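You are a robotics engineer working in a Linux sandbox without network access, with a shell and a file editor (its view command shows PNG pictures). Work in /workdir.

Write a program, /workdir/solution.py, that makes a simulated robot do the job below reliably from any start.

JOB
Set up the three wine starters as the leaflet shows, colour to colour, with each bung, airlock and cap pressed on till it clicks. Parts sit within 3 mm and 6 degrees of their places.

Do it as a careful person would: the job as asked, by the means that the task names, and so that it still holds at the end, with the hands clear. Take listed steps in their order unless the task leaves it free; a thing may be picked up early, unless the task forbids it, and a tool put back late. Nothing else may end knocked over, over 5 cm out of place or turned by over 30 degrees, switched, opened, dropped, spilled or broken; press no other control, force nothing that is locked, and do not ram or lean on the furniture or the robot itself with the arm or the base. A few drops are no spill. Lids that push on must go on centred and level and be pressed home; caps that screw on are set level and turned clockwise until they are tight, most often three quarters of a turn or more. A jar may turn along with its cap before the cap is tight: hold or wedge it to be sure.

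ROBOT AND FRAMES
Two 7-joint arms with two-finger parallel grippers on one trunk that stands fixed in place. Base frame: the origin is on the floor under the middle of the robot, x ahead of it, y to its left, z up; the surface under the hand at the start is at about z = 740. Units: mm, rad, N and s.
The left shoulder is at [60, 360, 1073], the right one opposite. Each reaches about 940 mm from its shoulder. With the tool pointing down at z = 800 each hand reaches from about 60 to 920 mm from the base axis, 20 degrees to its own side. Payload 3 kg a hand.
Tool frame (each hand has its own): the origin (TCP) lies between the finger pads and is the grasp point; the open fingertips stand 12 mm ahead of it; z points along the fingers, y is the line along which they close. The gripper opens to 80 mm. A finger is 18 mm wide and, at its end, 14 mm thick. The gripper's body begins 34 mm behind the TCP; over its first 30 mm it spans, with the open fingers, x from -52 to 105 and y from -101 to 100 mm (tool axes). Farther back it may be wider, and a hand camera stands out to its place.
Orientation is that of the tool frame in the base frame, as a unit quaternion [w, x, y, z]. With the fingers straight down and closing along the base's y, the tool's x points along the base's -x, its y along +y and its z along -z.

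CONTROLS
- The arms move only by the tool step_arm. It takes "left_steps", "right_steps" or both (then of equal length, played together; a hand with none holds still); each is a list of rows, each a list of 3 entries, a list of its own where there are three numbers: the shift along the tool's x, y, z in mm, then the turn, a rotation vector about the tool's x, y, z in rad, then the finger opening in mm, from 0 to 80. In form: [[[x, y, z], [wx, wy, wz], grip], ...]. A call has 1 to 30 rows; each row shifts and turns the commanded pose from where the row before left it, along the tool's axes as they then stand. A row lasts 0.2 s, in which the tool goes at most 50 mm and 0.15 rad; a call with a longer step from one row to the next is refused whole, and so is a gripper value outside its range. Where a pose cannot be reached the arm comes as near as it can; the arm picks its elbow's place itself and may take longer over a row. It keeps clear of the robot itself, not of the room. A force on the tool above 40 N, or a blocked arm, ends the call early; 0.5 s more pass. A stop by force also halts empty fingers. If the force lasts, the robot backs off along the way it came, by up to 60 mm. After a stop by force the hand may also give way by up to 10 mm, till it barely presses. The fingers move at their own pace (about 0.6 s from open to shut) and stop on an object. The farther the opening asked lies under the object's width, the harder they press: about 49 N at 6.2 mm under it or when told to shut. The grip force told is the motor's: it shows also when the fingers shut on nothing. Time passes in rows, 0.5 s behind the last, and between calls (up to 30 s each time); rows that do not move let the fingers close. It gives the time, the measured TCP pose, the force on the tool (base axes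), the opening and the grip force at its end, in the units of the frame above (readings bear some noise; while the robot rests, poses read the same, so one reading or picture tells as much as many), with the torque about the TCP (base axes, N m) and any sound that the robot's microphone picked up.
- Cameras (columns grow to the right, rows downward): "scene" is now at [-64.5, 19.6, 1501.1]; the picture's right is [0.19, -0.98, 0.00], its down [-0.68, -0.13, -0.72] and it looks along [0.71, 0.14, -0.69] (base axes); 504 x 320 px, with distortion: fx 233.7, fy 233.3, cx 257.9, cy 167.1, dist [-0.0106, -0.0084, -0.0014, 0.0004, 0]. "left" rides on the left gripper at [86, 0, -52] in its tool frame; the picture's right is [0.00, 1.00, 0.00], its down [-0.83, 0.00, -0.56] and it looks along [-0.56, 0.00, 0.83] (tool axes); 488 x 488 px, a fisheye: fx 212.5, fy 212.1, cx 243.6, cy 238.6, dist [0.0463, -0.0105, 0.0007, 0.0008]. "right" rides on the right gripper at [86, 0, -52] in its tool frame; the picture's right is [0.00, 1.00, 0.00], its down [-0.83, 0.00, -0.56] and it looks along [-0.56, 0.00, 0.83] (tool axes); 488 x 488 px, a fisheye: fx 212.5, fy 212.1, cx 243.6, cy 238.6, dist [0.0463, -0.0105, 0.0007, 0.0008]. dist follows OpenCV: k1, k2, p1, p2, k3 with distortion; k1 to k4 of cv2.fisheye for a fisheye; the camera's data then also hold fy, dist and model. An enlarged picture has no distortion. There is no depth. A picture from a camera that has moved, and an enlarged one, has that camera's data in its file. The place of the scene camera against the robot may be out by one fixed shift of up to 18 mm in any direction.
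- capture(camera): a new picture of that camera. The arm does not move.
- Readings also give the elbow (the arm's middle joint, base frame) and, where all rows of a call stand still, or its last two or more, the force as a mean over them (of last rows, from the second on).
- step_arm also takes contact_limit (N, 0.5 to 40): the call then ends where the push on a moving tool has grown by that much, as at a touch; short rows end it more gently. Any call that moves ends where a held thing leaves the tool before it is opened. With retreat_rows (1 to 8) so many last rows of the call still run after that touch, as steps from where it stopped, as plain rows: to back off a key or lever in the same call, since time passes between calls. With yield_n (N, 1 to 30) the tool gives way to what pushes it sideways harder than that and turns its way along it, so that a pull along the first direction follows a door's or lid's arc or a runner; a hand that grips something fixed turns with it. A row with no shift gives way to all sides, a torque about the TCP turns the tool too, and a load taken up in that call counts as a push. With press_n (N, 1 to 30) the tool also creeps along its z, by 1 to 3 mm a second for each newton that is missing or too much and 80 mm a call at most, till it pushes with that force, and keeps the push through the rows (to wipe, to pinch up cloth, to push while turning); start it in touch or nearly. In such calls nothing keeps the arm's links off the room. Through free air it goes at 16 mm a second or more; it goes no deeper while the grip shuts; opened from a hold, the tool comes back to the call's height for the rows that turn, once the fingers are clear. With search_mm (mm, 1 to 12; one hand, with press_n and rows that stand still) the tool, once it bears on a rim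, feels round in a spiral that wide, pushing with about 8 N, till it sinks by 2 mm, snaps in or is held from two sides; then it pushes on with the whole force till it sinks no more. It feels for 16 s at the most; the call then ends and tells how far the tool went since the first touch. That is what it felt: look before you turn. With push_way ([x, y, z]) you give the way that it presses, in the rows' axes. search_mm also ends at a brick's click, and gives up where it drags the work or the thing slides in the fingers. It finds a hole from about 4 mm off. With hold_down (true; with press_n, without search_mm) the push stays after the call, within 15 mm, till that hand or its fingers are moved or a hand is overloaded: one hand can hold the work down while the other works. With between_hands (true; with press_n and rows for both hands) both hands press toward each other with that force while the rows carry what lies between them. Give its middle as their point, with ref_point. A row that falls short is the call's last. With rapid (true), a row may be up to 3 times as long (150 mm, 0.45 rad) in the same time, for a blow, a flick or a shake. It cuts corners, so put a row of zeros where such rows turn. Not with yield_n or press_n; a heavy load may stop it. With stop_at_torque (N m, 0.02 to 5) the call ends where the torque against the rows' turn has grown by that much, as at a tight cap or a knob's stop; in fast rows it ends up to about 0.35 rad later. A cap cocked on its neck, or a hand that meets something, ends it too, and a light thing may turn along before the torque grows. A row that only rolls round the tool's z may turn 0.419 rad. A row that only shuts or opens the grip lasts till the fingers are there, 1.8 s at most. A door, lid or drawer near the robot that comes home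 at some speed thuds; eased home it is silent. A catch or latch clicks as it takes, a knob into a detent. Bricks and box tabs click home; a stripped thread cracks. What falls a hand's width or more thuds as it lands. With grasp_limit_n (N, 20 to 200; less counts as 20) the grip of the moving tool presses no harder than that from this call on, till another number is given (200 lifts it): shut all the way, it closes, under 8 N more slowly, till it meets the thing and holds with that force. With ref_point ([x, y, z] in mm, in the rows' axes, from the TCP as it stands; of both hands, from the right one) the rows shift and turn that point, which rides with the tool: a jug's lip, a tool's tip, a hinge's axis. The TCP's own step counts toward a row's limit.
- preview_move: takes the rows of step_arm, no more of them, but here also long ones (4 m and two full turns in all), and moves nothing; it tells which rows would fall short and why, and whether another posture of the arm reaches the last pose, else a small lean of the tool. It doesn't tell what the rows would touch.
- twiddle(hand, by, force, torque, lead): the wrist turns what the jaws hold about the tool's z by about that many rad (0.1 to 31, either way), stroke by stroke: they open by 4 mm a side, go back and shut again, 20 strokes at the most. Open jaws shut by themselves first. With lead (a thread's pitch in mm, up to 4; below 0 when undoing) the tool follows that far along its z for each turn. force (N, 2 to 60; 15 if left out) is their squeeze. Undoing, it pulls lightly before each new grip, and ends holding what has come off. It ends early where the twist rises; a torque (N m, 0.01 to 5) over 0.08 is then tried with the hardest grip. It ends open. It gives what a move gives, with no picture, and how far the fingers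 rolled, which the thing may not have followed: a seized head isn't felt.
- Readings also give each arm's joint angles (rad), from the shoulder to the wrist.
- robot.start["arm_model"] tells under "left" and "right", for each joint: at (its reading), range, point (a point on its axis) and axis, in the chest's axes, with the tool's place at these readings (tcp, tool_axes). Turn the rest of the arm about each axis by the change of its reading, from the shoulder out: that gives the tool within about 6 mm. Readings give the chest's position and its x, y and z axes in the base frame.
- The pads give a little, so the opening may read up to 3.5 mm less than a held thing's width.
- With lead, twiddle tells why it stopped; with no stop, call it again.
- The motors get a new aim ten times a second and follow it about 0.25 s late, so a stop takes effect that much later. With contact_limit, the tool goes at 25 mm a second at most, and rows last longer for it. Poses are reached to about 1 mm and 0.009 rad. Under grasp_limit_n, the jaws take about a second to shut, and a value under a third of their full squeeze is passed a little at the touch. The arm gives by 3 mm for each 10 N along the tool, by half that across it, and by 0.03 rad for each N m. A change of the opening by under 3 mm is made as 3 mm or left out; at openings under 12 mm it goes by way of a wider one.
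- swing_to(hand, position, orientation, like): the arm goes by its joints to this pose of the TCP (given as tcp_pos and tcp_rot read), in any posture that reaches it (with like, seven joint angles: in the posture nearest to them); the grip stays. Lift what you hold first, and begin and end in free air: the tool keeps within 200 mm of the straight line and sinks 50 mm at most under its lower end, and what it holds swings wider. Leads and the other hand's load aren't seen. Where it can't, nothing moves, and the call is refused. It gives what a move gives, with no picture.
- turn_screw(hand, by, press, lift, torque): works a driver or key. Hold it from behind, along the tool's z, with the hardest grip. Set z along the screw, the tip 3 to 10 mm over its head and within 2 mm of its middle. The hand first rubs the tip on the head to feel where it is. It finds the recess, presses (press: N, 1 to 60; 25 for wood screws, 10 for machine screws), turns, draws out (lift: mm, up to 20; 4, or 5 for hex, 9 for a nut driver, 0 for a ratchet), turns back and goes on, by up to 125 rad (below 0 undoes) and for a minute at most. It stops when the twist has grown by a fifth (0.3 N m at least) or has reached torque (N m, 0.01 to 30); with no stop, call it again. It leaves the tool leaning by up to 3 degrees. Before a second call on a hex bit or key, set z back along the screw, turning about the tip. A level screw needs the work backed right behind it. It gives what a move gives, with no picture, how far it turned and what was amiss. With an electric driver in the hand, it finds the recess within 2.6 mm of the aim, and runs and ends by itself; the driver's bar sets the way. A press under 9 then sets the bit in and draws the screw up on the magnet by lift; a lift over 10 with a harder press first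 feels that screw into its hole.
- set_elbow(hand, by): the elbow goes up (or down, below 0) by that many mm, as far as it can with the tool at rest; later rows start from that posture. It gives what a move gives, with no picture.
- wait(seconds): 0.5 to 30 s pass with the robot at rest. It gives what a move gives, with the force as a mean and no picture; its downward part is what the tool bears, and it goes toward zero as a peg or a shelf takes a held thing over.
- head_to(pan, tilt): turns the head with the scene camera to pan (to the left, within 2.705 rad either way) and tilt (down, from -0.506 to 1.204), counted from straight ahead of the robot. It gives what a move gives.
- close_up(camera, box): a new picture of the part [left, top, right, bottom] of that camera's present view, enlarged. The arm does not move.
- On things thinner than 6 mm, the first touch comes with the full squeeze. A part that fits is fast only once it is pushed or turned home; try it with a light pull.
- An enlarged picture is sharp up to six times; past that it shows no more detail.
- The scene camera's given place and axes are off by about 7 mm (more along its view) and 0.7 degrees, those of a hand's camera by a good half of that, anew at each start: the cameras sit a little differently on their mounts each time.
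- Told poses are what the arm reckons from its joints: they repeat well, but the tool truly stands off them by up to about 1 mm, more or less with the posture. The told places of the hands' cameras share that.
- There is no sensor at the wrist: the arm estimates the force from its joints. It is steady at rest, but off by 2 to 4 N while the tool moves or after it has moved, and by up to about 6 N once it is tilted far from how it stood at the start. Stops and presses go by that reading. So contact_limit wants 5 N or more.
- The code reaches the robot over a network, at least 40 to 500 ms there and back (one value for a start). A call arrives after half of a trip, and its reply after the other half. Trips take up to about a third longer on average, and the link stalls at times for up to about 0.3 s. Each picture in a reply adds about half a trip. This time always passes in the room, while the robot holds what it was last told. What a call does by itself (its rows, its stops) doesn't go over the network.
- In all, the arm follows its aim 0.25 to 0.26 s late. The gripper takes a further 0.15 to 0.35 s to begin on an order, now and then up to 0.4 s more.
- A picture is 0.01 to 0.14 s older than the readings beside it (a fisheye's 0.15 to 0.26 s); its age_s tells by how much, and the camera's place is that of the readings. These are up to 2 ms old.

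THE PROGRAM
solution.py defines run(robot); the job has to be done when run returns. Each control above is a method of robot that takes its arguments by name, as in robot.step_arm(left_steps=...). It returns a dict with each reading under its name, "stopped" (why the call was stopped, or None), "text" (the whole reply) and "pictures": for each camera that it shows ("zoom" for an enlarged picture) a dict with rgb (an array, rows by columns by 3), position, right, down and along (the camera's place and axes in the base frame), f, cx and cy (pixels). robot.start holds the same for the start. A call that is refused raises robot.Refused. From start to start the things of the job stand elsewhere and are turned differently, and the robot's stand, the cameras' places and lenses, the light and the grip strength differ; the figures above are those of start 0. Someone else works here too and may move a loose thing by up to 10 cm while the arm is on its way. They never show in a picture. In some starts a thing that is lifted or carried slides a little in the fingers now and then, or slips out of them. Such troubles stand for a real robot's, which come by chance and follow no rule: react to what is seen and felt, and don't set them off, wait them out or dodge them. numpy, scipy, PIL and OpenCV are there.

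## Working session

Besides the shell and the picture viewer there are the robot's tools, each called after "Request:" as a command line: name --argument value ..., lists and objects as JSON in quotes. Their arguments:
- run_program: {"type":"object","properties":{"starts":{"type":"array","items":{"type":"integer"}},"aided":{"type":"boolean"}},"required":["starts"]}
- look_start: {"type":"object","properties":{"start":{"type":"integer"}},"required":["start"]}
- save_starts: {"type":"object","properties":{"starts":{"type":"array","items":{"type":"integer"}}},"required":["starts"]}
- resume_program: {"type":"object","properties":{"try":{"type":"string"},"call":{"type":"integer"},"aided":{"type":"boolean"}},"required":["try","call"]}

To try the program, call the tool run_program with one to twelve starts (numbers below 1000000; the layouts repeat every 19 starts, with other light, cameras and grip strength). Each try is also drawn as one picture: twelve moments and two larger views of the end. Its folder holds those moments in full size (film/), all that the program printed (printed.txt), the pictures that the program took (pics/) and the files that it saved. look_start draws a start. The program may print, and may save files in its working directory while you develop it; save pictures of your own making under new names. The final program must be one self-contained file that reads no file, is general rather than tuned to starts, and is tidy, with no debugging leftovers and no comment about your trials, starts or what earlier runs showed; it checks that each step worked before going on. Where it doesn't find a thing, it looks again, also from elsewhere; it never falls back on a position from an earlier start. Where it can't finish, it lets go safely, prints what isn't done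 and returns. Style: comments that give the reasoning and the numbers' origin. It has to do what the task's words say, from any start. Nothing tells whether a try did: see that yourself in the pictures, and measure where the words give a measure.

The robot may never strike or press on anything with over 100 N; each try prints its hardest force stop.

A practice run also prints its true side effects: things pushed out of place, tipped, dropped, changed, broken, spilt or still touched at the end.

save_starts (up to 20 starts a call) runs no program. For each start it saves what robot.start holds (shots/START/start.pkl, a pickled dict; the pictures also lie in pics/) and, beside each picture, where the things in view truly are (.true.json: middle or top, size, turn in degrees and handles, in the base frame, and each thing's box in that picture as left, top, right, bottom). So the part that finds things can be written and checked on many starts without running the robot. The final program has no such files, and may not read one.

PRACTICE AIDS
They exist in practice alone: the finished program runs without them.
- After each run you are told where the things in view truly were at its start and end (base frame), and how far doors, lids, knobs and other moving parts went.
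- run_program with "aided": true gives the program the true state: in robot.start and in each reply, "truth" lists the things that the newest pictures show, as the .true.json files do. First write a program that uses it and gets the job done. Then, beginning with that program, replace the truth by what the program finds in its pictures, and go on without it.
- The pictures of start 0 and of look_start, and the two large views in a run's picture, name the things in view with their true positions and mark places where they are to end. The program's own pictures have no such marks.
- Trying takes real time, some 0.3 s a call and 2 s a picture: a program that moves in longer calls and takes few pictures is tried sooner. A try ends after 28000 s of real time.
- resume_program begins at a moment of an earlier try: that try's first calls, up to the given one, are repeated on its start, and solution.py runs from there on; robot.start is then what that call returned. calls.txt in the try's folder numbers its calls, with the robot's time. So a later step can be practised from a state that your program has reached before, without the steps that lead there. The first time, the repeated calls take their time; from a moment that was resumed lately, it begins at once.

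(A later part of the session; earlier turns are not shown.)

View /tmp/a.png

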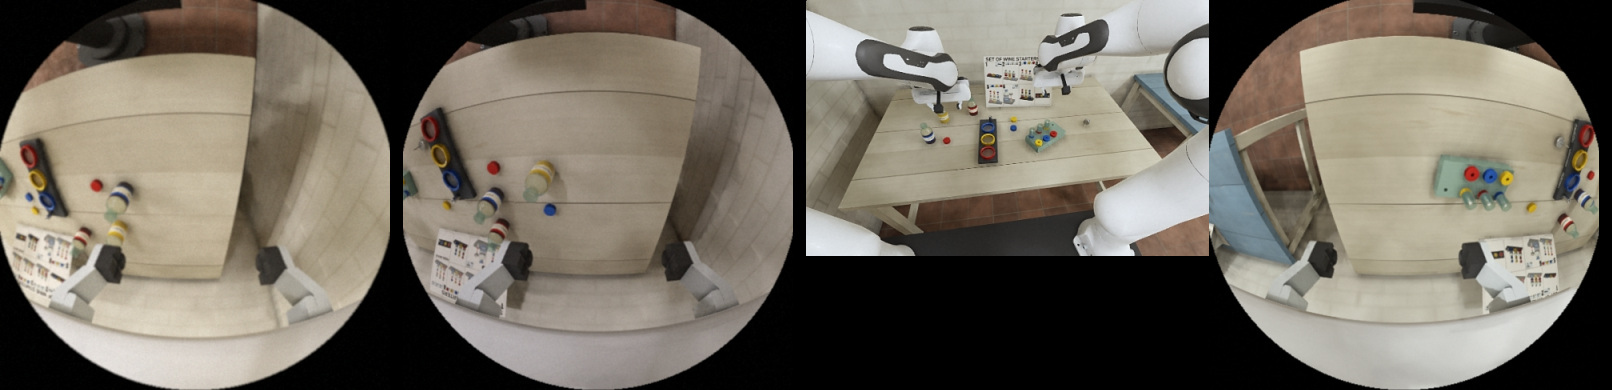

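```bash
cd /workdir && wc -l src/*.py && cat src/a_things.py
```

```text
  326 src/a_things.py
  525 src/b_vision.py
  241 src/c_plan.py
  141 src/d_arm.py
  329 src/e_job.py
 1562 total
"""Sets up the three wine starters as the leaflet shows.

The leaflet's order is: bottles into the rings of the warming block, bungs into the
bottles, airlocks into the bungs, caps onto the airlocks, all colour to colour, and
last the thermometer into the block's steel pocket.

All parts are solids of revolution. They are found and measured by fitting their
known outlines to the pictures of the hand cameras, whose mounts are calibrated
first on the block's three rings. Every part is looked at just before it is taken,
and again in the fingers, together with its place, just before it goes in.

Units are mm, rad and N. Part sizes were measured in enlarged pictures.
"""
from dataclasses import dataclass
from itertools import permutations

import cv2
import numpy as np
from scipy.ndimage import gaussian_filter1d
from scipy.spatial.transform import Rotation

COLOURS = ("red", "yellow", "blue")
UP = np.array([0.0, 0.0, 1.0])
TABLE = 740.0                            # height of the table top, from the job's description
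WORK_AREA = (200.0, 980.0, 800.0)        # least x, greatest x, greatest |y| that a hand can get near


class Trouble(Exception):
    """A step did not work."""


# ----------------------------------------------------------------------------- geometry

def norm(v):
    return np.linalg.norm(v, axis=-1)


def unit(v):
    v = np.asarray(v, float)
    return v / np.maximum(norm(v), 1e-9)[..., None]


def rot(vector):
    return Rotation.from_rotvec(vector).as_matrix()


def rotvec(matrix):
    return Rotation.from_matrix(matrix).as_rotvec()


def wrap(angle):
    return (angle + np.pi) % (2 * np.pi) - np.pi


def frame(yaw, lean=0.0):
    """Axes whose z leans from the vertical towards the compass direction yaw."""
    return Rotation.from_euler("ZY", np.stack(np.broadcast_arrays(yaw, lean), -1)).as_matrix()


def tool_axes(yaw, tilt=0.0):
    """Tool axes with the fingers down, turned by yaw and tilted about the line along which they close.

    A tilt below 0 lowers the camera's side; at yaw 0 the fingers then point ahead.
    """
    return frame(yaw, np.pi + np.asarray(tilt))


def at_height(point, z):
    return np.array([point[0], point[1], z])


def in_work_area(points):
    x, y = points[..., 0], points[..., 1]
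    return (x > WORK_AREA[0]) & (x < WORK_AREA[1]) & (np.abs(y) < WORK_AREA[2])


# ----------------------------------------------------------------------------- the things

# What a surface looks like: the part's own colour, something else, maybe coloured
# (wine, or colour behind glass), bare steel. Clear glass is left out of the outlines.
COLOURED, PLAIN, UNSURE, STEEL = range(4)


@dataclass(eq=False)
class Kind:
    """A kind of part. Heights count along its axis, from its lower end as it is fitted."""
    name: str
    profile: list            # (radius, height, look of the strip that ends here)
    hull: list               # (radius, from, to): cylinders for the hand to keep clear of
    found_at: float = 0.0    # height over the table at which it waits
    seat: float = 0.0        # height over the table when it is home
    entry: float = 0.0       # how far it goes into its place
    bands: tuple = ()        # (from, to, diameter): where the pads may lie
    leans: tuple = ()        # angles from upright in which it can rest on the table

    def __post_init__(self):
        pairs = list(zip(self.profile, self.profile[1:]))
        self.strips = np.array([[*a[:2], *b[:2]] for a, b in pairs], float)
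        self.looks = np.array([b[2] for _, b in pairs])
        self.height = max(top for _, _, top in self.hull)
        self.radius = max(radius for radius, _, _ in self.hull)
        self.bulk = np.mean(max(self.hull)[1:])      # height of the middle of its thickest piece
        self.rims = np.array(sorted({p[:2] for p in self.profile if p[0] > 0}), float)

    def rest_height(self, lean):
        """Height of the lower end over the surface on which the part rests."""
        return float(np.max(self.rims[:, 0] * np.sin(lean) - self.rims[:, 1] * np.cos(lean)))


RING = Kind(
    "ring",
    [(35, 0), (35, 15.5, COLOURED), (32.2, 15.5, COLOURED), (29.2, 12.5, COLOURED), (29.2, 0, COLOURED),
     (0, 0, PLAIN)],
    hull=[(35, 0, 16)], found_at=24)
POCKET = Kind(
    "pocket",
    [(9, 0), (9, 36, STEEL), (5.3, 36, STEEL), (3, 33.5, STEEL), (3, 0, PLAIN)],
    hull=[(9, 0, 36)], found_at=24)
BOTTLE = Kind(
    "bottle",
    [(0, 0), (26.5, 0, UNSURE), (26.5, 26, UNSURE), (28.2, 26, COLOURED), (28.2, 30, COLOURED),
     (28.2, 53, PLAIN), (28.2, 62, COLOURED), (26.5, 62, UNSURE), (26.5, 70, UNSURE), (25, 73, PLAIN),
     (0, 73, PLAIN)],
    hull=[(28.5, 0, 85), (23, 85, 95), (16.5, 95, 120)],
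    seat=24, entry=16, bands=[(99, 120, 32)], leans=(0.0,))
BUNG = Kind(
    "bung",
    [(4.3, 0), (8, 0, COLOURED), (11.5, 9, COLOURED), (11.5, 14, COLOURED), (17, 14, COLOURED),
     (18, 15, COLOURED), (18, 25.5, COLOURED), (16.5, 27, COLOURED), (5.5, 27, COLOURED),
     (4.3, 25.5, COLOURED), (4.3, 0, UNSURE)],
    hull=[(11.5, 0, 14), (18, 14, 27)],
    found_at=26, seat=130, entry=14, bands=[(14, 27, 36)], leans=(0.0, 1.1, np.pi / 2, np.pi))
AIRLOCK = Kind(
    "airlock",
    [(0, 0), (2.2, 0, COLOURED), (4, 6, COLOURED), (4, 20, COLOURED), (9, 20, COLOURED), (15, 26, COLOURED),
     (15, 36, COLOURED), (13, 36, UNSURE), (13, 58, PLAIN), (0, 58, PLAIN)],
    hull=[(4, 0, 20), (15, 20, 78)],
    found_at=20, seat=137, entry=20, bands=[(46, 78, 30)], leans=(np.pi / 2, np.pi))
CAP = Kind(
    "cap",
    [(0, 11), (15.5, 11, COLOURED), (15.5, 0, COLOURED), (18.1, 0, COLOURED), (18.1, 14.5, COLOURED),
     (16.6, 16, COLOURED), (0, 16, COLOURED)],
    hull=[(18.5, 0, 16)],
    seat=204, entry=11, bands=[(0, 16, 36)], leans=(0.0, np.pi / 2, np.pi))
THERMOMETER = Kind(
    "thermometer",
    [(0, 0), (1, 0, STEEL), (2.4, 4, STEEL), (2.4, 34, STEEL), (16, 34, STEEL), (18, 36, STEEL),
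     (18, 48, STEEL), (0, 48, STEEL)],
    hull=[(2.5, 0, 34), (18, 34, 48)],
    seat=26, entry=34, bands=[(34, 48, 36), (4, 33, 5)], leans=(1.15, 1.66, np.pi))
STACK = (BOTTLE, BUNG, AIRLOCK, CAP)
CLICKING = (BUNG, AIRLOCK, CAP)


class Body:
    """A part at a place: p is its lower end, the third column of R its axis."""

    def __init__(self, kind, colour, p, R=None):
        self.kind, self.colour = kind, colour
        self.p = np.array(p, float)
        self.R = np.eye(3) if R is None else R

    def __str__(self):
        return f"{self.colour} {self.kind.name}" if self.colour else self.kind.name

    @property
    def axis(self):
        return self.R[:, 2]

    @property
    def lean(self):
        return float(np.arccos(np.clip(self.axis[2], -1, 1)))

    @property
    def yaw(self):
        """The compass direction in which it leans."""
        return float(np.arctan2(-self.R[0, 1], self.R[1, 1]) if np.sin(self.lean) < 0.1 else
                     np.arctan2(self.axis[1], self.axis[0]))

    @property
    def middle(self):
        return self.point(self.kind.height / 2)

    @property
    def size(self):
        """Radius of a ball about the middle that holds the part."""
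        return np.hypot(self.kind.radius, self.kind.height / 2)

    def point(self, height):
        return self.p + height * self.axis

    def copy(self):
        return Body(self.kind, self.colour, self.p, self.R)

    def pieces(self):
        """Points on the rims of each cylinder of the hull."""
        a = np.linspace(0, 2 * np.pi, 24, endpoint=False)
        return [np.vstack([np.c_[r * np.cos(a), r * np.sin(a), np.full(24, z)] for z in ends]) @ self.R.T + self.p
                for r, *ends in self.kind.hull]

    def skin(self):
        return np.vstack(self.pieces())

    def hit(self, eye, rays):
        """For each ray: the distance to the first strip that it meets, and that strip's number."""
        r0, z0, r1, z1 = self.kind.strips.T[:, :, None]
        o = eye - self.p
        oz, dz = o @ self.axis, rays @ self.axis
        A, B, C = 1 - dz * dz, rays @ o - oz * dz, o @ o - oz * oz     # radius^2 = A t^2 + 2 B t + C
        flat = z0 == z1
        slope = (r1 - r0) / np.where(flat, 1, z1 - z0)
        r_eye = r0 + slope * (oz - z0)
        a, b, c = A - (slope * dz) ** 2, B - slope * r_eye * dz, C - r_eye ** 2
        first = np.full(a.shape, np.inf)
        with np.errstate(all="ignore"):
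            root = np.sqrt(b * b - a * c)
            for t in ((-b - root) / a, (-b + root) / a):
                z = oz + t * dz
                first = np.where(~flat & (t > 0) & (t < first) & ((z - z0) * (z - z1) <= 0), t, first)
            t = (z0 - oz) / dz
            r = np.sqrt(A * t * t + 2 * B * t + C)
            first = np.where(flat & (t > 0) & ((r - r0) * (r - r1) <= 0), t, first)
        return first.min(0), first.argmin(0)


class Box:
    """A box about its middle; it hides things and is in the hand's way."""
    colour = None

    def __init__(self, middle, half, R=None):
        self.middle, self.half = np.array(middle, float), np.array(half, float)
        self.R = np.eye(3) if R is None else R
        self.size = norm(self.half)

    def placed(self, p, R):
        return Box(p + R @ self.middle, self.half, R @ self.R)

    def skin(self, spacing):
        """Points on the faces, about spacing apart."""
        grid = np.stack(np.meshgrid(*[np.linspace(-1, 1, int(np.ceil(2 * h / spacing)) + 1) for h in self.half]), -1)
        grid = grid.reshape(-1, 3)
        return (grid[np.abs(grid).max(1) == 1] * self.half) @ self.R.T + self.middle

    def pieces(self):
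        """The corners of slices of the box, thin enough to follow its lean in steps of 5 mm."""
        count = 1 + int(2 * self.half[2] * norm(self.R[:2, 2]) / 5)
        cuts = np.linspace(-1, 1, count + 1)
        return [np.array([(x, y, z) for x in (-1, 1) for y in (-1, 1) for z in ends]) * self.half @ self.R.T
                + self.middle for ends in zip(cuts, cuts[1:])]

    def hit(self, eye, rays):
        o, d = (eye - self.middle) @ self.R, rays @ self.R
        with np.errstate(all="ignore"):
            t0, t1 = (-self.half - o) / d, (self.half - o) / d
        near, far = np.minimum(t0, t1).max(-1), np.maximum(t0, t1).min(-1)
        return np.where((near < far) & (near > 0), near, np.inf), None


class WarmingBlock:
    """The block with its rings and pocket. Its x runs from the red ring to the blue one."""
    PITCH = 85.0
    POCKET_AT = np.array([146.0, -18.0, 0.0])      # from the yellow ring
    PLATE = Box((20, 0, -12), (149, 48, 12))

    def __init__(self, p, yaw):
        self.rings = {c: Body(RING, c, p) for c in COLOURS}
        self.pocket = Body(POCKET, None, p)
        self.place(p, yaw)

    def place(self, p, yaw):
        """p is the middle of the yellow ring's floor."""
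        self.p, self.yaw, R = np.array(p, float), yaw, frame(yaw)
        for step, ring in zip((-1, 0, 1), self.rings.values()):
            ring.p, ring.R = self.p + step * self.PITCH * R[:, 0], R
        self.pocket.p, self.pocket.R = self.p + R @ self.POCKET_AT, R
        self.plate = self.PLATE.placed(self.p, R)

    def things(self):
        return [self.plate, self.pocket, *self.rings.values()]


ROWS_APART = 55.0      # the draining block's row of bungs from its row of airlocks


def draining_block(bungs, airlocks):
    """The draining block, from the two rows that stand in it, which are centred 26 mm off its middle."""
    rows = [np.array([b.p[:2] for b in row]) for row in (bungs, airlocks)]
    along = np.linalg.svd(np.vstack([row - row.mean(0) for row in rows]))[2][0]
    apart = rows[1].mean(0) - rows[0].mean(0)
    along = along * np.sign(along[0] * apart[1] - along[1] * apart[0])
    middle = np.vstack(rows).mean(0) + 26 * along
    return Box((*middle, TABLE + 20), (100, 50, 20), frame(np.arctan2(along[1], along[0])))


LEAFLET_WIDTH, LEAFLET_LENGTH, LEAFLET_LEAN = 420.0, 297.0, 0.47      # an A3 card that leans back


def leaflet(foot, yaw):
    """The leaflet as a slab behind its face; foot is the middle of its lower edge, yaw the way to its back."""
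    slab = Box((20, 0, LEAFLET_LENGTH / 2), (20, LEAFLET_WIDTH / 2, LEAFLET_LENGTH / 2))
    return slab.placed(at_height(foot, TABLE), frame(yaw, LEAFLET_LEAN))


# The gripper in the tool frame: the sizes given for it, split into boxes as it shows in pictures.
PALM = Box((0, 0, -68), (22, 103, 34))
BACK_BOX = Box((-37, 0, -65), (16, 19, 21))
CAMERA_BOX = Box((89.5, 0, -66), (13, 14, 13), frame(0.0, -0.597))
CAMERA_STALK = Box((50, 0, -80), (33, 8, 8), frame(0.0, -0.38))
WRIST = Body(Kind("wrist", [], hull=[(46, -215, -160), (46, -160, -105)]), None, (0, 0, 0))
WRIST_KNOBS = [Box((-60, side * 60, -122), (18, 18, 18)) for side in (-1, 1)]
HAND_POINTS = np.vstack([WRIST.skin()] + [box.skin(12) for box in (PALM, BACK_BOX, CAMERA_BOX, CAMERA_STALK,
                                                                   *WRIST_KNOBS)])


def finger_boxes(opening):
    """Each finger: its pad, and the part that slants outward from there to the palm."""
    boxes = []
    for side in (-1, 1):
        boxes.append(Box((0, side * (opening / 2 + 7), 2), (9, 7, 10)))
        boxes.append(Box((0, side * (opening / 2 + 15.5), -19), (10.5, 7, 14), rot([side * 0.5, 0, 0])))
    return boxes


FINGER_POINTS = np.vstack([box.skin(9) for box in finger_boxes(0.1)])
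```

```bash
cd /workdir && cat src/b_vision.py
```

```text
# ----------------------------------------------------------------------------- pictures

TABLE_RGB = np.array([180.0, 168.0, 140.0])      # the table's wood in neutral light


def camera_pose(picture):
    axes = np.array([picture["right"], picture["down"], picture["along"]]).T
    return np.array(picture["position"], float), Rotation.from_matrix(axes).as_matrix()


class View:
    """A hand camera's picture with its geometry."""

    def __init__(self, picture, gain, mount, hand_pose, opening):
        self.told = camera_pose(picture)
        self.f = np.array([picture["f"], picture.get("fy", picture["f"])])
        self.centre = np.array([picture["cx"], picture["cy"]])
        self.lens = [*picture["dist"][::-1], 1] if picture.get("model") == "fisheye" else None
        self.rgb = cv2.GaussianBlur(picture["rgb"].astype(np.float32), (0, 0), 0.7) * np.float32(gain)
        self.shape = np.array(self.rgb.shape[1::-1])
        self.hand = [box.placed(*hand_pose) for box in (PALM, *finger_boxes(opening))]
        self.masks = {}
        self.remount(mount)

    def remount(self, mount):
        """mount: the shift and turn from the camera's told place to its true one, in its own axes."""
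        self.eye, self.R = self.told[0] + self.told[1] @ mount[:3], self.told[1] @ rot(mount[3:])

    def project(self, points):
        q = (points - self.eye) @ self.R
        if self.lens is None:
            return q[..., :2] / np.maximum(q[..., 2:], 1e-3) * self.f + self.centre
        r = np.maximum(np.hypot(q[..., 0], q[..., 1]), 1e-9)
        angle = np.arctan2(r, q[..., 2])
        return q[..., :2] * (angle * np.polyval(self.lens, angle ** 2) / r)[..., None] * self.f + self.centre

    def rays(self, pixels):
        xy = (pixels - self.centre) / self.f
        if self.lens is None:
            return unit(np.concatenate([xy, np.ones_like(xy[..., :1])], -1)) @ self.R.T
        angle = r = np.maximum(norm(xy), 1e-9)[..., None]
        for _ in range(5):
            angle = r / np.polyval(self.lens, angle ** 2)
        return np.concatenate([xy / r * np.sin(angle), np.cos(angle)], -1) @ self.R.T

    def on_plane(self, pixels, z):
        rays = self.rays(pixels)
        return self.eye + rays * ((z - self.eye[2]) / np.minimum(rays[..., 2], -1e-3))[..., None]

    def shows(self, pixels):
        """Which pixels lie in the picture, and for a fisheye within its circle."""
        inside = ((pixels > 3) & (pixels < self.shape - 4)).all(-1)
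        return inside if self.lens is None else inside & (norm(pixels - self.shape / 2) < self.shape[0] / 2 - 5)

    def pixel_size(self, point):
        """How many mm one pixel covers at that point."""
        offset = point - self.eye
        side = unit(np.cross(offset, self.R[:, 1]))
        return 1 / max(norm(self.project(point + side) - self.project(point)), 1e-3)

    def sample(self, pixels, image=None):
        """The picture, or an image of its size, at an array of rows by columns of pixel places."""
        pixels = pixels.astype(np.float32)
        return cv2.remap(self.rgb if image is None else image, pixels[..., 0], pixels[..., 1],
                         cv2.INTER_LINEAR, borderMode=cv2.BORDER_REPLICATE)

    def mask(self, colour):
        if colour not in self.masks:
            self.masks[colour] = chroma(self.rgb, colour)[1]
        return self.masks[colour]

    def cast(self, pixels, things):
        """For each pixel: the distance to the first of things or of the hand, its number, and the strip met."""
        rays = self.rays(pixels)
        distance, which, strip = np.full(len(rays), np.inf), np.full(len(rays), -1), np.full(len(rays), -1)
        for number, thing in enumerate([*things, *self.hand]):
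            offset = thing.middle - self.eye
            near = np.flatnonzero(offset @ offset - (rays @ offset) ** 2 < thing.size ** 2)
            if len(near):
                d, s = thing.hit(self.eye, rays[near])
                closer = d < distance[near]
                distance[near[closer]], which[near[closer]] = d[closer], number
                strip[near[closer]] = -1 if s is None else s[closer]
        return distance, which, strip

    def may_be_coloured(self, pixels, things, colour):
        """Where one of things shows that colour, or may."""
        _, which, strip = self.cast(pixels, things)
        out = np.zeros(len(pixels), bool)
        for number, thing in enumerate(things):
            if thing.colour == colour:
                out |= (which == number) & (thing.kind.looks[strip * (which == number)] != PLAIN)
        return out


def chroma(rgb, colour):
    """How much of a colour there is: in grey levels, for placing edges, and as a share from 0 to 1.

    The painted parts reach 0.7 to 0.9 of their brightest channel. The table reaches about 0.1 in
    red and 0.25 in yellow, more in its shadows, so yellow needs the higher threshold.
    """
    r, g, b = rgb[..., 0], rgb[..., 1], rgb[..., 2]
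    if colour == "red":
        level, low = r - np.maximum(g, b), 0.22
    elif colour == "blue":
        level, low = np.minimum(b - r, 1.6 * (b - g)), 0.17
    else:
        level, low = np.minimum(r, 1.25 * g) - b - 2 * np.maximum(0.65 * r - g, 0), 0.42
    return level, np.clip((level / (rgb.max(-1) + 8) - low) / 0.25, 0, 1)


def table_grid(spacing):
    x, y = np.meshgrid(np.arange(WORK_AREA[0], WORK_AREA[1], spacing),
                       np.arange(-WORK_AREA[2], WORK_AREA[2], spacing), indexing="ij")
    return np.stack([x, y, np.full(x.shape, TABLE)], -1)


def white_balance(view):
    """Channel gains that give the table, which fills most of the view below the camera, its usual tint."""
    grid = table_grid(10)
    pixels = view.project(grid)
    below = view.shows(pixels) & (norm(grid[..., :2] - view.eye[:2] - [80, 0]) < 250)
    gain = TABLE_RGB / np.median(view.sample(pixels)[below], 0)
    return gain / gain.mean()


# ----------------------------------------------------------------------------- measuring by edges

def outline(body, view, others):
    """Points of the body at which the picture must show an edge, with the edge's normal in the picture.

    For a painted part these are the borders of its colour, with the normal pointing out of it.
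    """
    kind, spacing = body.kind, max(1.5, 2 * view.pixel_size(body.middle))
    points, tangents = [], []
    for r, z in kind.rims:
        a = np.linspace(0, 2 * np.pi, max(8, int(2 * np.pi * r / spacing)), endpoint=False)
        points.append(np.c_[r * np.cos(a), r * np.sin(a), np.full(len(a), z)])
        tangents.append(np.c_[-np.sin(a), np.cos(a), np.zeros(len(a))])
    eye = (view.eye - body.p) @ body.R
    for r0, z0, r1, z1 in kind.strips[np.abs(kind.strips[:, 3] - kind.strips[:, 1]) > 2]:
        cosine = (r0 + (r1 - r0) / (z1 - z0) * (eye[2] - z0)) / max(np.hypot(*eye[:2]), 1e-6)
        count = max(1, int(abs(z1 - z0) / spacing))
        for side in (-1, 1) if abs(cosine) < 1 else ():      # the two lines along which the sight grazes the strip
            a = np.arctan2(eye[1], eye[0]) + side * np.arccos(cosine)
            start, end = (np.array([r * np.cos(a), r * np.sin(a), z]) for r, z in ((r0, z0), (r1, z1)))
            points.append(start + (np.arange(count)[:, None] + 0.5) / count * (end - start))
            tangents.append(np.tile(unit(end - start), (count, 1)))
    points, tangents = np.vstack(points) @ body.R.T + body.p, np.vstack(tangents) @ body.R.T
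    pixels = view.project(points)
    along = unit(view.project(points + 0.05 * tangents) - pixels)
    normals = np.c_[-along[:, 1], along[:, 0]]
    keep = view.shows(pixels)
    points, pixels, normals = points[keep], pixels[keep], normals[keep]

    things = [body, *others]
    (d0, w0, s0), (d1, w1, s1) = (view.cast(pixels + side * 0.03 * normals, things) for side in (-1, 1))
    s0, s1 = np.where(w0 == 0, s0, -1), np.where(w1 == 0, s1, -1)
    if body.colour is None:
        keep = (s0 != s1) & (np.minimum(d0, d1) > norm(points - view.eye) - 3)
    else:
        in0, in1 = ((s >= 0) & (kind.looks[s] == COLOURED) for s in (s0, s1))
        normals[in1] *= -1
        keep = in0 != in1
        keep[keep] = ~view.may_be_coloured(pixels[keep] + 0.5 * normals[keep], things, body.colour)
    return points[keep], normals[keep]


def find_edges(view, points, normals, colour, reach):
    """Looks for each edge along its normal, reach pixels either way. Gives its pixel and whether it was there."""
    pixels, rows = view.project(points), np.arange(len(points))
    half = int(2 * reach) + 6
    steps = np.arange(-half, half + 1) / 2
    line = pixels[:, None] + steps[None, :, None] * normals[:, None]
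    sideways = (normals @ [[0, 1], [-1, 0]])[:, None]
    rgb = np.mean([view.sample(line + k * sideways) for k in (-1, 0, 1)], 0)
    steps = steps[6:-6]
    if colour is None:
        # Steel mirrors its surroundings, so any step will do, and the nearest clear one is taken.
        slope = norm(gaussian_filter1d(np.log(rgb + 20), 1.5, axis=1, order=1))[:, 6:-6]
        peak = (slope >= np.roll(slope, 1, 1)) & (slope >= np.roll(slope, -1, 1))
        score, least = peak * np.tanh(slope / 0.02) * np.exp(-(steps / reach) ** 2), 0.15
    else:
        level, share = chroma(rgb, colour)
        slope = -gaussian_filter1d(level, 1.5, axis=1, order=1)[:, 6:-6]
        drop = share[:, :-12] - share[:, 12:]
        score, least = slope * drop * (drop > 0.35), 0.5
    best = np.clip(score.argmax(1), 1, len(steps) - 2)
    a, b, c = (slope[rows, best + k] for k in (-1, 0, 1))
    offset = steps[best] + np.clip(0.25 * (a - c) / np.minimum(a - 2 * b + c, -1e-9), -0.5, 0.5)
    return pixels + offset[:, None] * normals, score[rows, best] > least


def refine(apply, sigma, bodies, views, scene, reaches):
    """Fits the numbers x, from which apply(x) places the bodies or mounts the cameras, to the edges seen.

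    sigma is how far each number is expected to stray from 0; reaches are the mm searched in each round.
    Gives the share of the expected edge points that were found in place, and the number expected.
    """
    sigma = np.asarray(sigma, float)
    x = np.zeros(len(sigma))
    for reach in reaches:
        apply(x)
        marks, expected = [], 0
        for view in views:
            for body in bodies:
                points, normals = outline(body, view, [t for t in (*bodies, *scene) if t is not body])
                if len(points):
                    mm = view.pixel_size(body.middle)
                    seen, ok = find_edges(view, points, normals, body.colour, max(reach / mm, 2))
                    marks.append((view, body, (points[ok] - body.p) @ body.R, normals[ok], seen[ok], mm))
                    expected += len(points)
        if sum(len(mark[2]) for mark in marks) < 12:
            apply(np.zeros(len(sigma)))
            return 0.0, expected

        def misses(numbers):
            apply(numbers)
            return np.concatenate([((v.project(local @ b.R.T + b.p) - seen) * normals).sum(1) * mm
                                   for v, b, local, normals, seen, mm in marks])

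        # A miss counts less and less beyond a pixel, or beyond a quarter of the reach while that is wide.
        scale = np.concatenate([np.full(len(mark[2]), max(mark[5], reach / 4, 0.3)) for mark in marks])
        miss = misses(x)
        slopes = np.array([(misses(x + 0.01 * step) - miss) * 100 for step in np.diag(sigma)]).T
        change = np.zeros(len(x))
        for _ in range(6):
            weight = 1 / (1 + ((miss + slopes @ change) / scale) ** 2) / np.maximum(2 * scale, 0.8) ** 2
            change = -np.linalg.solve(slopes.T * weight @ slopes + np.eye(len(x)),
                                      slopes.T * weight @ miss + x / sigma)
        x = x + change * sigma
    return float((np.abs(misses(x)) < 2 * scale).sum() / expected), expected


def fit(bodies, views, scene, shift, turn=(0, 0, 0), axes=np.eye(3), pivot=None, reaches=(7, 4, 2, 1.2)):
    """Moves the bodies together onto their edges.

    shift and turn tell how far they may have moved along and about axes, at the pivot; 0 holds them there.
    """
    before = [body.copy() for body in bodies]
    pivot = bodies[0].middle if pivot is None else pivot
    sigma = np.r_[shift, turn]

    def apply(x):
        move = np.zeros(6)
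        move[sigma > 0] = x
        R = rot(axes @ move[3:])
        for body, old in zip(bodies, before):
            body.p, body.R = pivot + R @ (old.p - pivot) + axes @ move[:3], R @ old.R

    return refine(apply, sigma[sigma > 0], bodies, views, scene, reaches)


def fit_resting(body, views, scene, reaches=(7, 4, 2, 1.2)):
    """Fits a part that rests on something: it may have slid and, if it lies, turned and rocked a little."""
    lying = np.sin(body.lean) > 0.1
    result = fit([body], views, scene, (5, 5, 0), (0, 0.03 * lying, 0.1 * lying), frame(body.yaw),
                 body.point(body.kind.bulk), reaches)
    body.R = frame(body.yaw, body.lean)
    return result


def fit_block(block, views, scene, shift=8.0, calibrate=False):
    """Fits the warming block to its rings; with calibrate, also the mount of the camera that took the views."""
    p, yaw, mount = block.p, block.yaw, np.zeros(6)
    sigma = [shift, shift, shift / 150]
    if calibrate:
        # The mount is told to about 4 mm and 0.4 degrees, the arm's place in each view to under 1 mm.
        sigma += [3.0] * 3 + [0.006] * 3 + [0.05] * (3 * len(views))

    def apply(x):
        block.place(p + [x[0], x[1], 0], yaw + x[2])
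        if calibrate:
            mount[:] = x[3:9]
            for view, slack in zip(views, x[9:].reshape(-1, 3)):
                view.remount(mount + np.r_[slack, 0, 0, 0])

    rings = list(block.rings.values())
    scene = [thing for thing in scene if thing not in rings and thing is not block.plate]
    share, count = refine(apply, sigma, rings, views, scene, (shift, shift, 4, 2, 1.2))
    return share, count, mount


# ----------------------------------------------------------------------------- finding painted things

def stencil(body, view, scene):
    """How the body should show: a grid of pixels round it, 1 where coloured, and where that can be judged."""
    skin = view.project(body.skin())
    margin = 5 / view.pixel_size(body.middle) + 1
    low, high = skin.min(0) - margin, skin.max(0) + margin
    step = max(1.0, (high - low).max() / 36)
    grid = np.stack(np.meshgrid(np.arange(low[0], high[0], step), np.arange(low[1], high[1], step)), -1)
    pixels = grid.reshape(-1, 2)
    distance, strip = body.hit(view.eye, view.rays(pixels))
    looks = np.where(np.isfinite(distance), body.kind.looks[strip], PLAIN)
    hidden = view.cast(pixels, scene)[0] < np.minimum(distance, norm(body.middle - view.eye))
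    judged = view.shows(pixels) & (looks != UNSURE) & ~hidden & ~view.may_be_coloured(pixels, scene, body.colour)
    return grid, step, (looks == COLOURED).reshape(grid.shape[:2]), judged.reshape(grid.shape[:2])


def overlap(body, view, scene, slide=0.0):
    """Common over joint area of the colour expected and the colour seen, or None if too little can be judged.

    With slide, the body is first moved by up to that many mm, at its height, to where it matches best.
    """
    pixel = view.project(body.middle)
    if not view.shows(pixel):
        return None
    grid, step, coloured, judged = stencil(body, view, scene)
    inner = np.float32(coloured & judged)
    if inner.sum() < max(8, 0.45 * coloured.sum()):
        return None
    pad = int(np.ceil(slide / view.pixel_size(body.middle) / step))
    rows, columns = (np.arange(-pad, n + pad) * step for n in grid.shape[:2])
    seen = view.sample(grid[0, 0] + np.stack(np.meshgrid(columns, rows), -1), view.mask(body.colour))
    common = cv2.matchTemplate(seen, inner, cv2.TM_CCORR)
    score = common / (inner.sum() + cv2.matchTemplate(seen, np.float32(judged), cv2.TM_CCORR) - common)
    row, column = np.unravel_index(score.argmax(), score.shape)
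    if pad:
        moved = pixel + step * (np.array([column, row]) - pad)
        body.p = body.p + view.on_plane(moved, body.middle[2]) - body.middle
    return float(score[row, column])


def agreement(body, views, scene):
    """The mean overlap in the better half of the views; the others may have unknown things in the way."""
    scores = sorted((s for s in (overlap(body, view, scene) for view in views) if s is not None), reverse=True)
    return float(np.sum(scores[:(len(scores) + 1) // 2 + 1]) / max((len(scores) + 1) // 2 + 1, 1)
                 if len(scores) > 2 else 0.85 * np.mean(scores or [0]))


def blobs(view, colour):
    """Middles of the patches of a colour, as pixels."""
    _, _, stats, middles = cv2.connectedComponentsWithStats(np.uint8(view.mask(colour) > 0.5))
    return middles[1:][(stats[1:, cv2.CC_STAT_AREA] >= 8) & view.shows(middles[1:])]


def candidates(template, views, scene):
    """Places where the template, moved at its height, fits a patch of its colour, as (agreement, body), best first."""
    found = []
    for view in views:
        for pixel in blobs(view, template.colour):
            body = template.copy()
            body.p = body.p + view.on_plane(pixel, body.middle[2]) - body.middle
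            if not in_work_area(body.p) or any(norm(body.p - other.p) < 10 for _, other in found):
                continue
            overlap(body, view, scene, slide=body.size)
            if (overlap(body, view, scene, slide=8) or 0) > 0.2:
                if all(norm(body.p - other.p) > 5 for _, other in found):
                    found.append((agreement(body, views, scene), body))
    return sorted(found, key=lambda pair: -pair[0])


def find_block(views):
    """The warming block, from three rings in a row, or None."""
    rings = [candidates(Body(RING, c, (0, 0, TABLE + RING.found_at)), views, [])[:4] for c in COLOURS]
    best = (0.0, None)
    for first, second in ((0, 2), (0, 1), (1, 2)):      # any two rings tell where the third must be
        for _, a in rings[first]:
            for _, b in rings[second]:
                step = (b.p - a.p) / (second - first)
                if abs(norm(step) - WarmingBlock.PITCH) < 12:
                    block = WarmingBlock(a.p + (1 - first) * step, np.arctan2(step[1], step[0]))
                    score = np.mean([agreement(ring, views, []) for ring in block.rings.values()])
                    best = max(best, (score, block), key=lambda pair: pair[0])
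    return best[1] if best[0] > 0.25 else None


def find_airlocks(bungs, views, scene):
    """The airlocks. Their collars hardly show from afar, but each stands beside a bung, all on one side of the row."""
    along = unit(max((a.p - b.p for a in bungs for b in bungs), key=norm))
    rows = []
    for side in (-1, 1):
        holes = [at_height(bung.p + side * ROWS_APART * np.cross(UP, along), TABLE + AIRLOCK.found_at) for bung in bungs]
        scores = {(c, n): agreement(Body(AIRLOCK, c, holes[n]), views, scene) for c in COLOURS for n in range(3)}
        for order in permutations(range(3)):
            rows.append((sum(scores[pair] for pair in zip(COLOURS, order)),
                         [Body(AIRLOCK, c, holes[n]) for c, n in zip(COLOURS, order)]))
    score, airlocks = max(rows, key=lambda row: row[0])
    return airlocks if score > 0.3 else None


# ----------------------------------------------------------------------------- finding paper and steel

CELL = 3.0      # mm, of the maps of the table


def blur(image, sigma):
    return cv2.GaussianBlur(np.float32(image), (0, 0), sigma)


def table_map(views, scene, height, feature):
    """The mean over the views of feature(rgb, clear) on a level plane; near views count more.

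    clear is 1 where nothing known is in the way.
    """
    grid, total, weight = table_grid(CELL) + height * UP, 0, 0.1
    for view in views:
        free = np.ones(view.rgb.shape[:2], np.uint8)
        for piece in (piece for thing in scene for piece in thing.pieces()):
            if ((piece - view.eye) @ view.R[:, 2] > 0).all():
                hull = cv2.convexHull(np.int32(view.project(piece) + 0.5))
                cv2.fillConvexPoly(free, hull, 0)
                cv2.polylines(free, [hull], True, 0, 5)
        pixels = view.project(grid)
        hand = np.uint8(view.cast(pixels.reshape(-1, 2), [])[1] >= 0).reshape(grid.shape[:2])
        clear = np.float32(view.shows(pixels) * view.sample(pixels, free) * (1 - cv2.dilate(hand, np.ones((7, 7)))))
        near = clear * (300 / norm(grid - view.eye)) ** 3
        total, weight = total + near * feature(view.sample(pixels), clear), weight + near
    return np.float32(total / weight)


def tints(rgb):
    return np.log((rgb + 5) / (TABLE_RGB + 5))


def greyness(rgb):
    """0 for the table's wood, about 0.15 for white paper and less for steel, which mirrors the wood."""
    return tints(rgb) @ [-0.5, -0.5, 1]


def steeliness(rgb, clear):
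    """High for a small patch that is greyer than the wood round it and has edges in all directions,
    which the table's joints and the shadows of larger things have not."""
    def mean(image, sigma):
        return blur(image * clear, sigma) / (blur(clear, sigma) + 1e-3)

    dx, dy = np.gradient(mean(tints(rgb).mean(-1), 0.8))
    xx, xy, yy = mean(dx * dx, 3), mean(dx * dy, 3), mean(dy * dy, 3)
    corner = np.sqrt(np.maximum((xx + yy) / 2 - np.hypot((xx - yy) / 2, xy), 0))
    grey = greyness(rgb)
    return np.minimum(corner, 0.05) + 0.6 * np.clip(mean(grey, 3) - mean(grey, 12), -0.05, 0.05)


def find_leaflet(views, scene, beyond):
    """The leaflet, from its lower edge: a line as long as it is wide, with wood in front and paper behind."""
    grey = table_map(views, scene, 0, lambda rgb, _: np.clip(greyness(rgb), -0.05, 0.2))
    grid, best = table_grid(CELL), (0.0, None)
    back, aside = np.meshgrid(np.arange(-55, 56) * CELL, np.arange(-105, 106) * CELL, indexing="ij")
    for yaw in np.radians(np.arange(-30, 31, 1.0)):
        u, v = back * np.cos(yaw) + aside * np.sin(yaw), np.abs(aside * np.cos(yaw) - back * np.sin(yaw))
        # The edge has to end where the leaflet does, unlike the table's own far edge.
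        kernel = np.sign(u) * (np.abs(u) < 12) * np.where(v < LEAFLET_WIDTH / 2, 1, -1 * (v < LEAFLET_WIDTH / 2 + 90))
        step = cv2.filter2D(grey, -1, np.float32(kernel), borderType=cv2.BORDER_REPLICATE) * (grid[..., 0] > beyond)
        step = step / (12 * LEAFLET_WIDTH / CELL ** 2)
        if step.max() > best[0]:
            best = step.max(), leaflet(grid.reshape(-1, 3)[step.argmax()], yaw)
    return best[1] if best[0] > 0.03 else None


def find_table(views, scene):
    """Which cells of the map lie at least 45 mm inside the table's edges."""
    odd = table_map(views, scene, 0, lambda rgb, _: np.ptp(tints(rgb), axis=-1) > 0.11)
    wood = cv2.morphologyEx(np.uint8(blur(odd, 2) < 0.45), cv2.MORPH_CLOSE, np.ones((25, 25)))
    _, labels, stats, _ = cv2.connectedComponentsWithStats(cv2.erode(wood, np.ones((31, 31)), borderValue=0))
    return labels == 1 + stats[1:, cv2.CC_STAT_AREA].argmax()


def likeliest_spot(part, views, scene, table, tried):
    """The spot on the table, away from those tried, that looks most like the part and is not explained otherwise."""
    if part.colour is None:
        score = blur(table_map(views, scene, 16, steeliness), 2)
    else:      # the blocks hide nothing that lies on them
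        scene = [thing for thing in scene if thing.colour == part.colour or thing.middle[2] > TABLE + 50]
        score = blur(table_map(views, scene, 50 if part.kind is BOTTLE else 20,
                               lambda rgb, _: chroma(rgb, part.colour)[1]), 6)
    grid = table_grid(CELL)
    for spot in tried:
        score[norm(grid[..., :2] - spot[:2]) < 22] = 0
    return grid.reshape(-1, 3)[(score * table).argmax()]


def edge_field(view, colour):
    """Which way the edges of a picture run, as the cosine and sine of twice the angle, fading where they are faint."""
    if colour is None:
        image, faint = np.log(view.rgb + 20), 0.015
    else:
        image, faint = view.mask(colour)[..., None], 0.05
    dy, dx = np.gradient(blur(image, 1.0).reshape(image.shape), axis=(0, 1))
    xx, xy, yy = (dx * dx).sum(-1), (dx * dy).sum(-1), (dy * dy).sum(-1)
    return np.float32(np.stack([xx - yy, 2 * xy], -1) / (xx + yy + faint ** 2)[..., None])


def edge_match(body, views, fields, scene, shifts):
    """For each shift of the body: how well the edges seen run along its outline, from 0 (by chance) to 1."""
    total, count = np.zeros(len(shifts)), 40      # an outline that is mostly hidden should not score
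    for view, field in zip(views, fields):
        points, normals = outline(body, view, scene)
        if len(points):
            points, (x, y) = points[::len(points) // 120 + 1], normals[::len(points) // 120 + 1].T
            moves = view.project(body.middle + shifts) - view.project(body.middle)
            seen = view.sample(view.project(points) + moves[:, None], field)
            total, count = total + seen[..., 0] @ (x * x - y * y) + seen[..., 1] @ (2 * x * y), count + len(points)
    return total / count


def is_there(body, views, scene):
    """Whether the body's outline shows where it should; steel's is the fainter one."""
    match = edge_match(body, views, [edge_field(view, body.colour) for view in views], scene, np.zeros((1, 3)))[0]
    return match > (0.4 if body.colour else 0.25)


def recognise(part, spot, views, scene):
    """The part near a spot, in whichever way fits best: as it waits, or lying on the surface there."""
    kind = part.kind
    fields = [edge_field(view, part.colour) for view in views]
    wide = [blur(field, 1.0 / view.pixel_size(spot)) for view, field in zip(views, fields)]
    shifts = np.array([(x, y, 0) for x in range(-30, 31, 2) for y in range(-30, 31, 2)], float)
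    poses = [(lean, spot[2] + kind.rest_height(lean)) for lean in kind.leans]
    if kind.found_at:
        poses.append((0.0, TABLE + kind.found_at))
    guesses = []
    for lean, z in poses:
        for yaw in np.radians(np.arange(0, 360, 10)) if np.sin(lean) > 0.1 else [0.0]:
            body = Body(kind, part.colour, at_height(spot, z), frame(yaw, lean))
            body.p[:2] -= kind.bulk * body.axis[:2]
            scores = edge_match(body, views, wide, scene, shifts)
            body.p += shifts[scores.argmax()]
            guesses.append((scores.max(), body))
    best = [body for _, body in sorted(guesses, key=lambda pair: -pair[0])[:5]]
    for body in best:
        fit_resting(body, views, scene, reaches=(3, 2, 1.2, 1.2))
    return max(best, key=lambda body: edge_match(body, views, fields, scene, np.zeros((1, 3)))[0])
```

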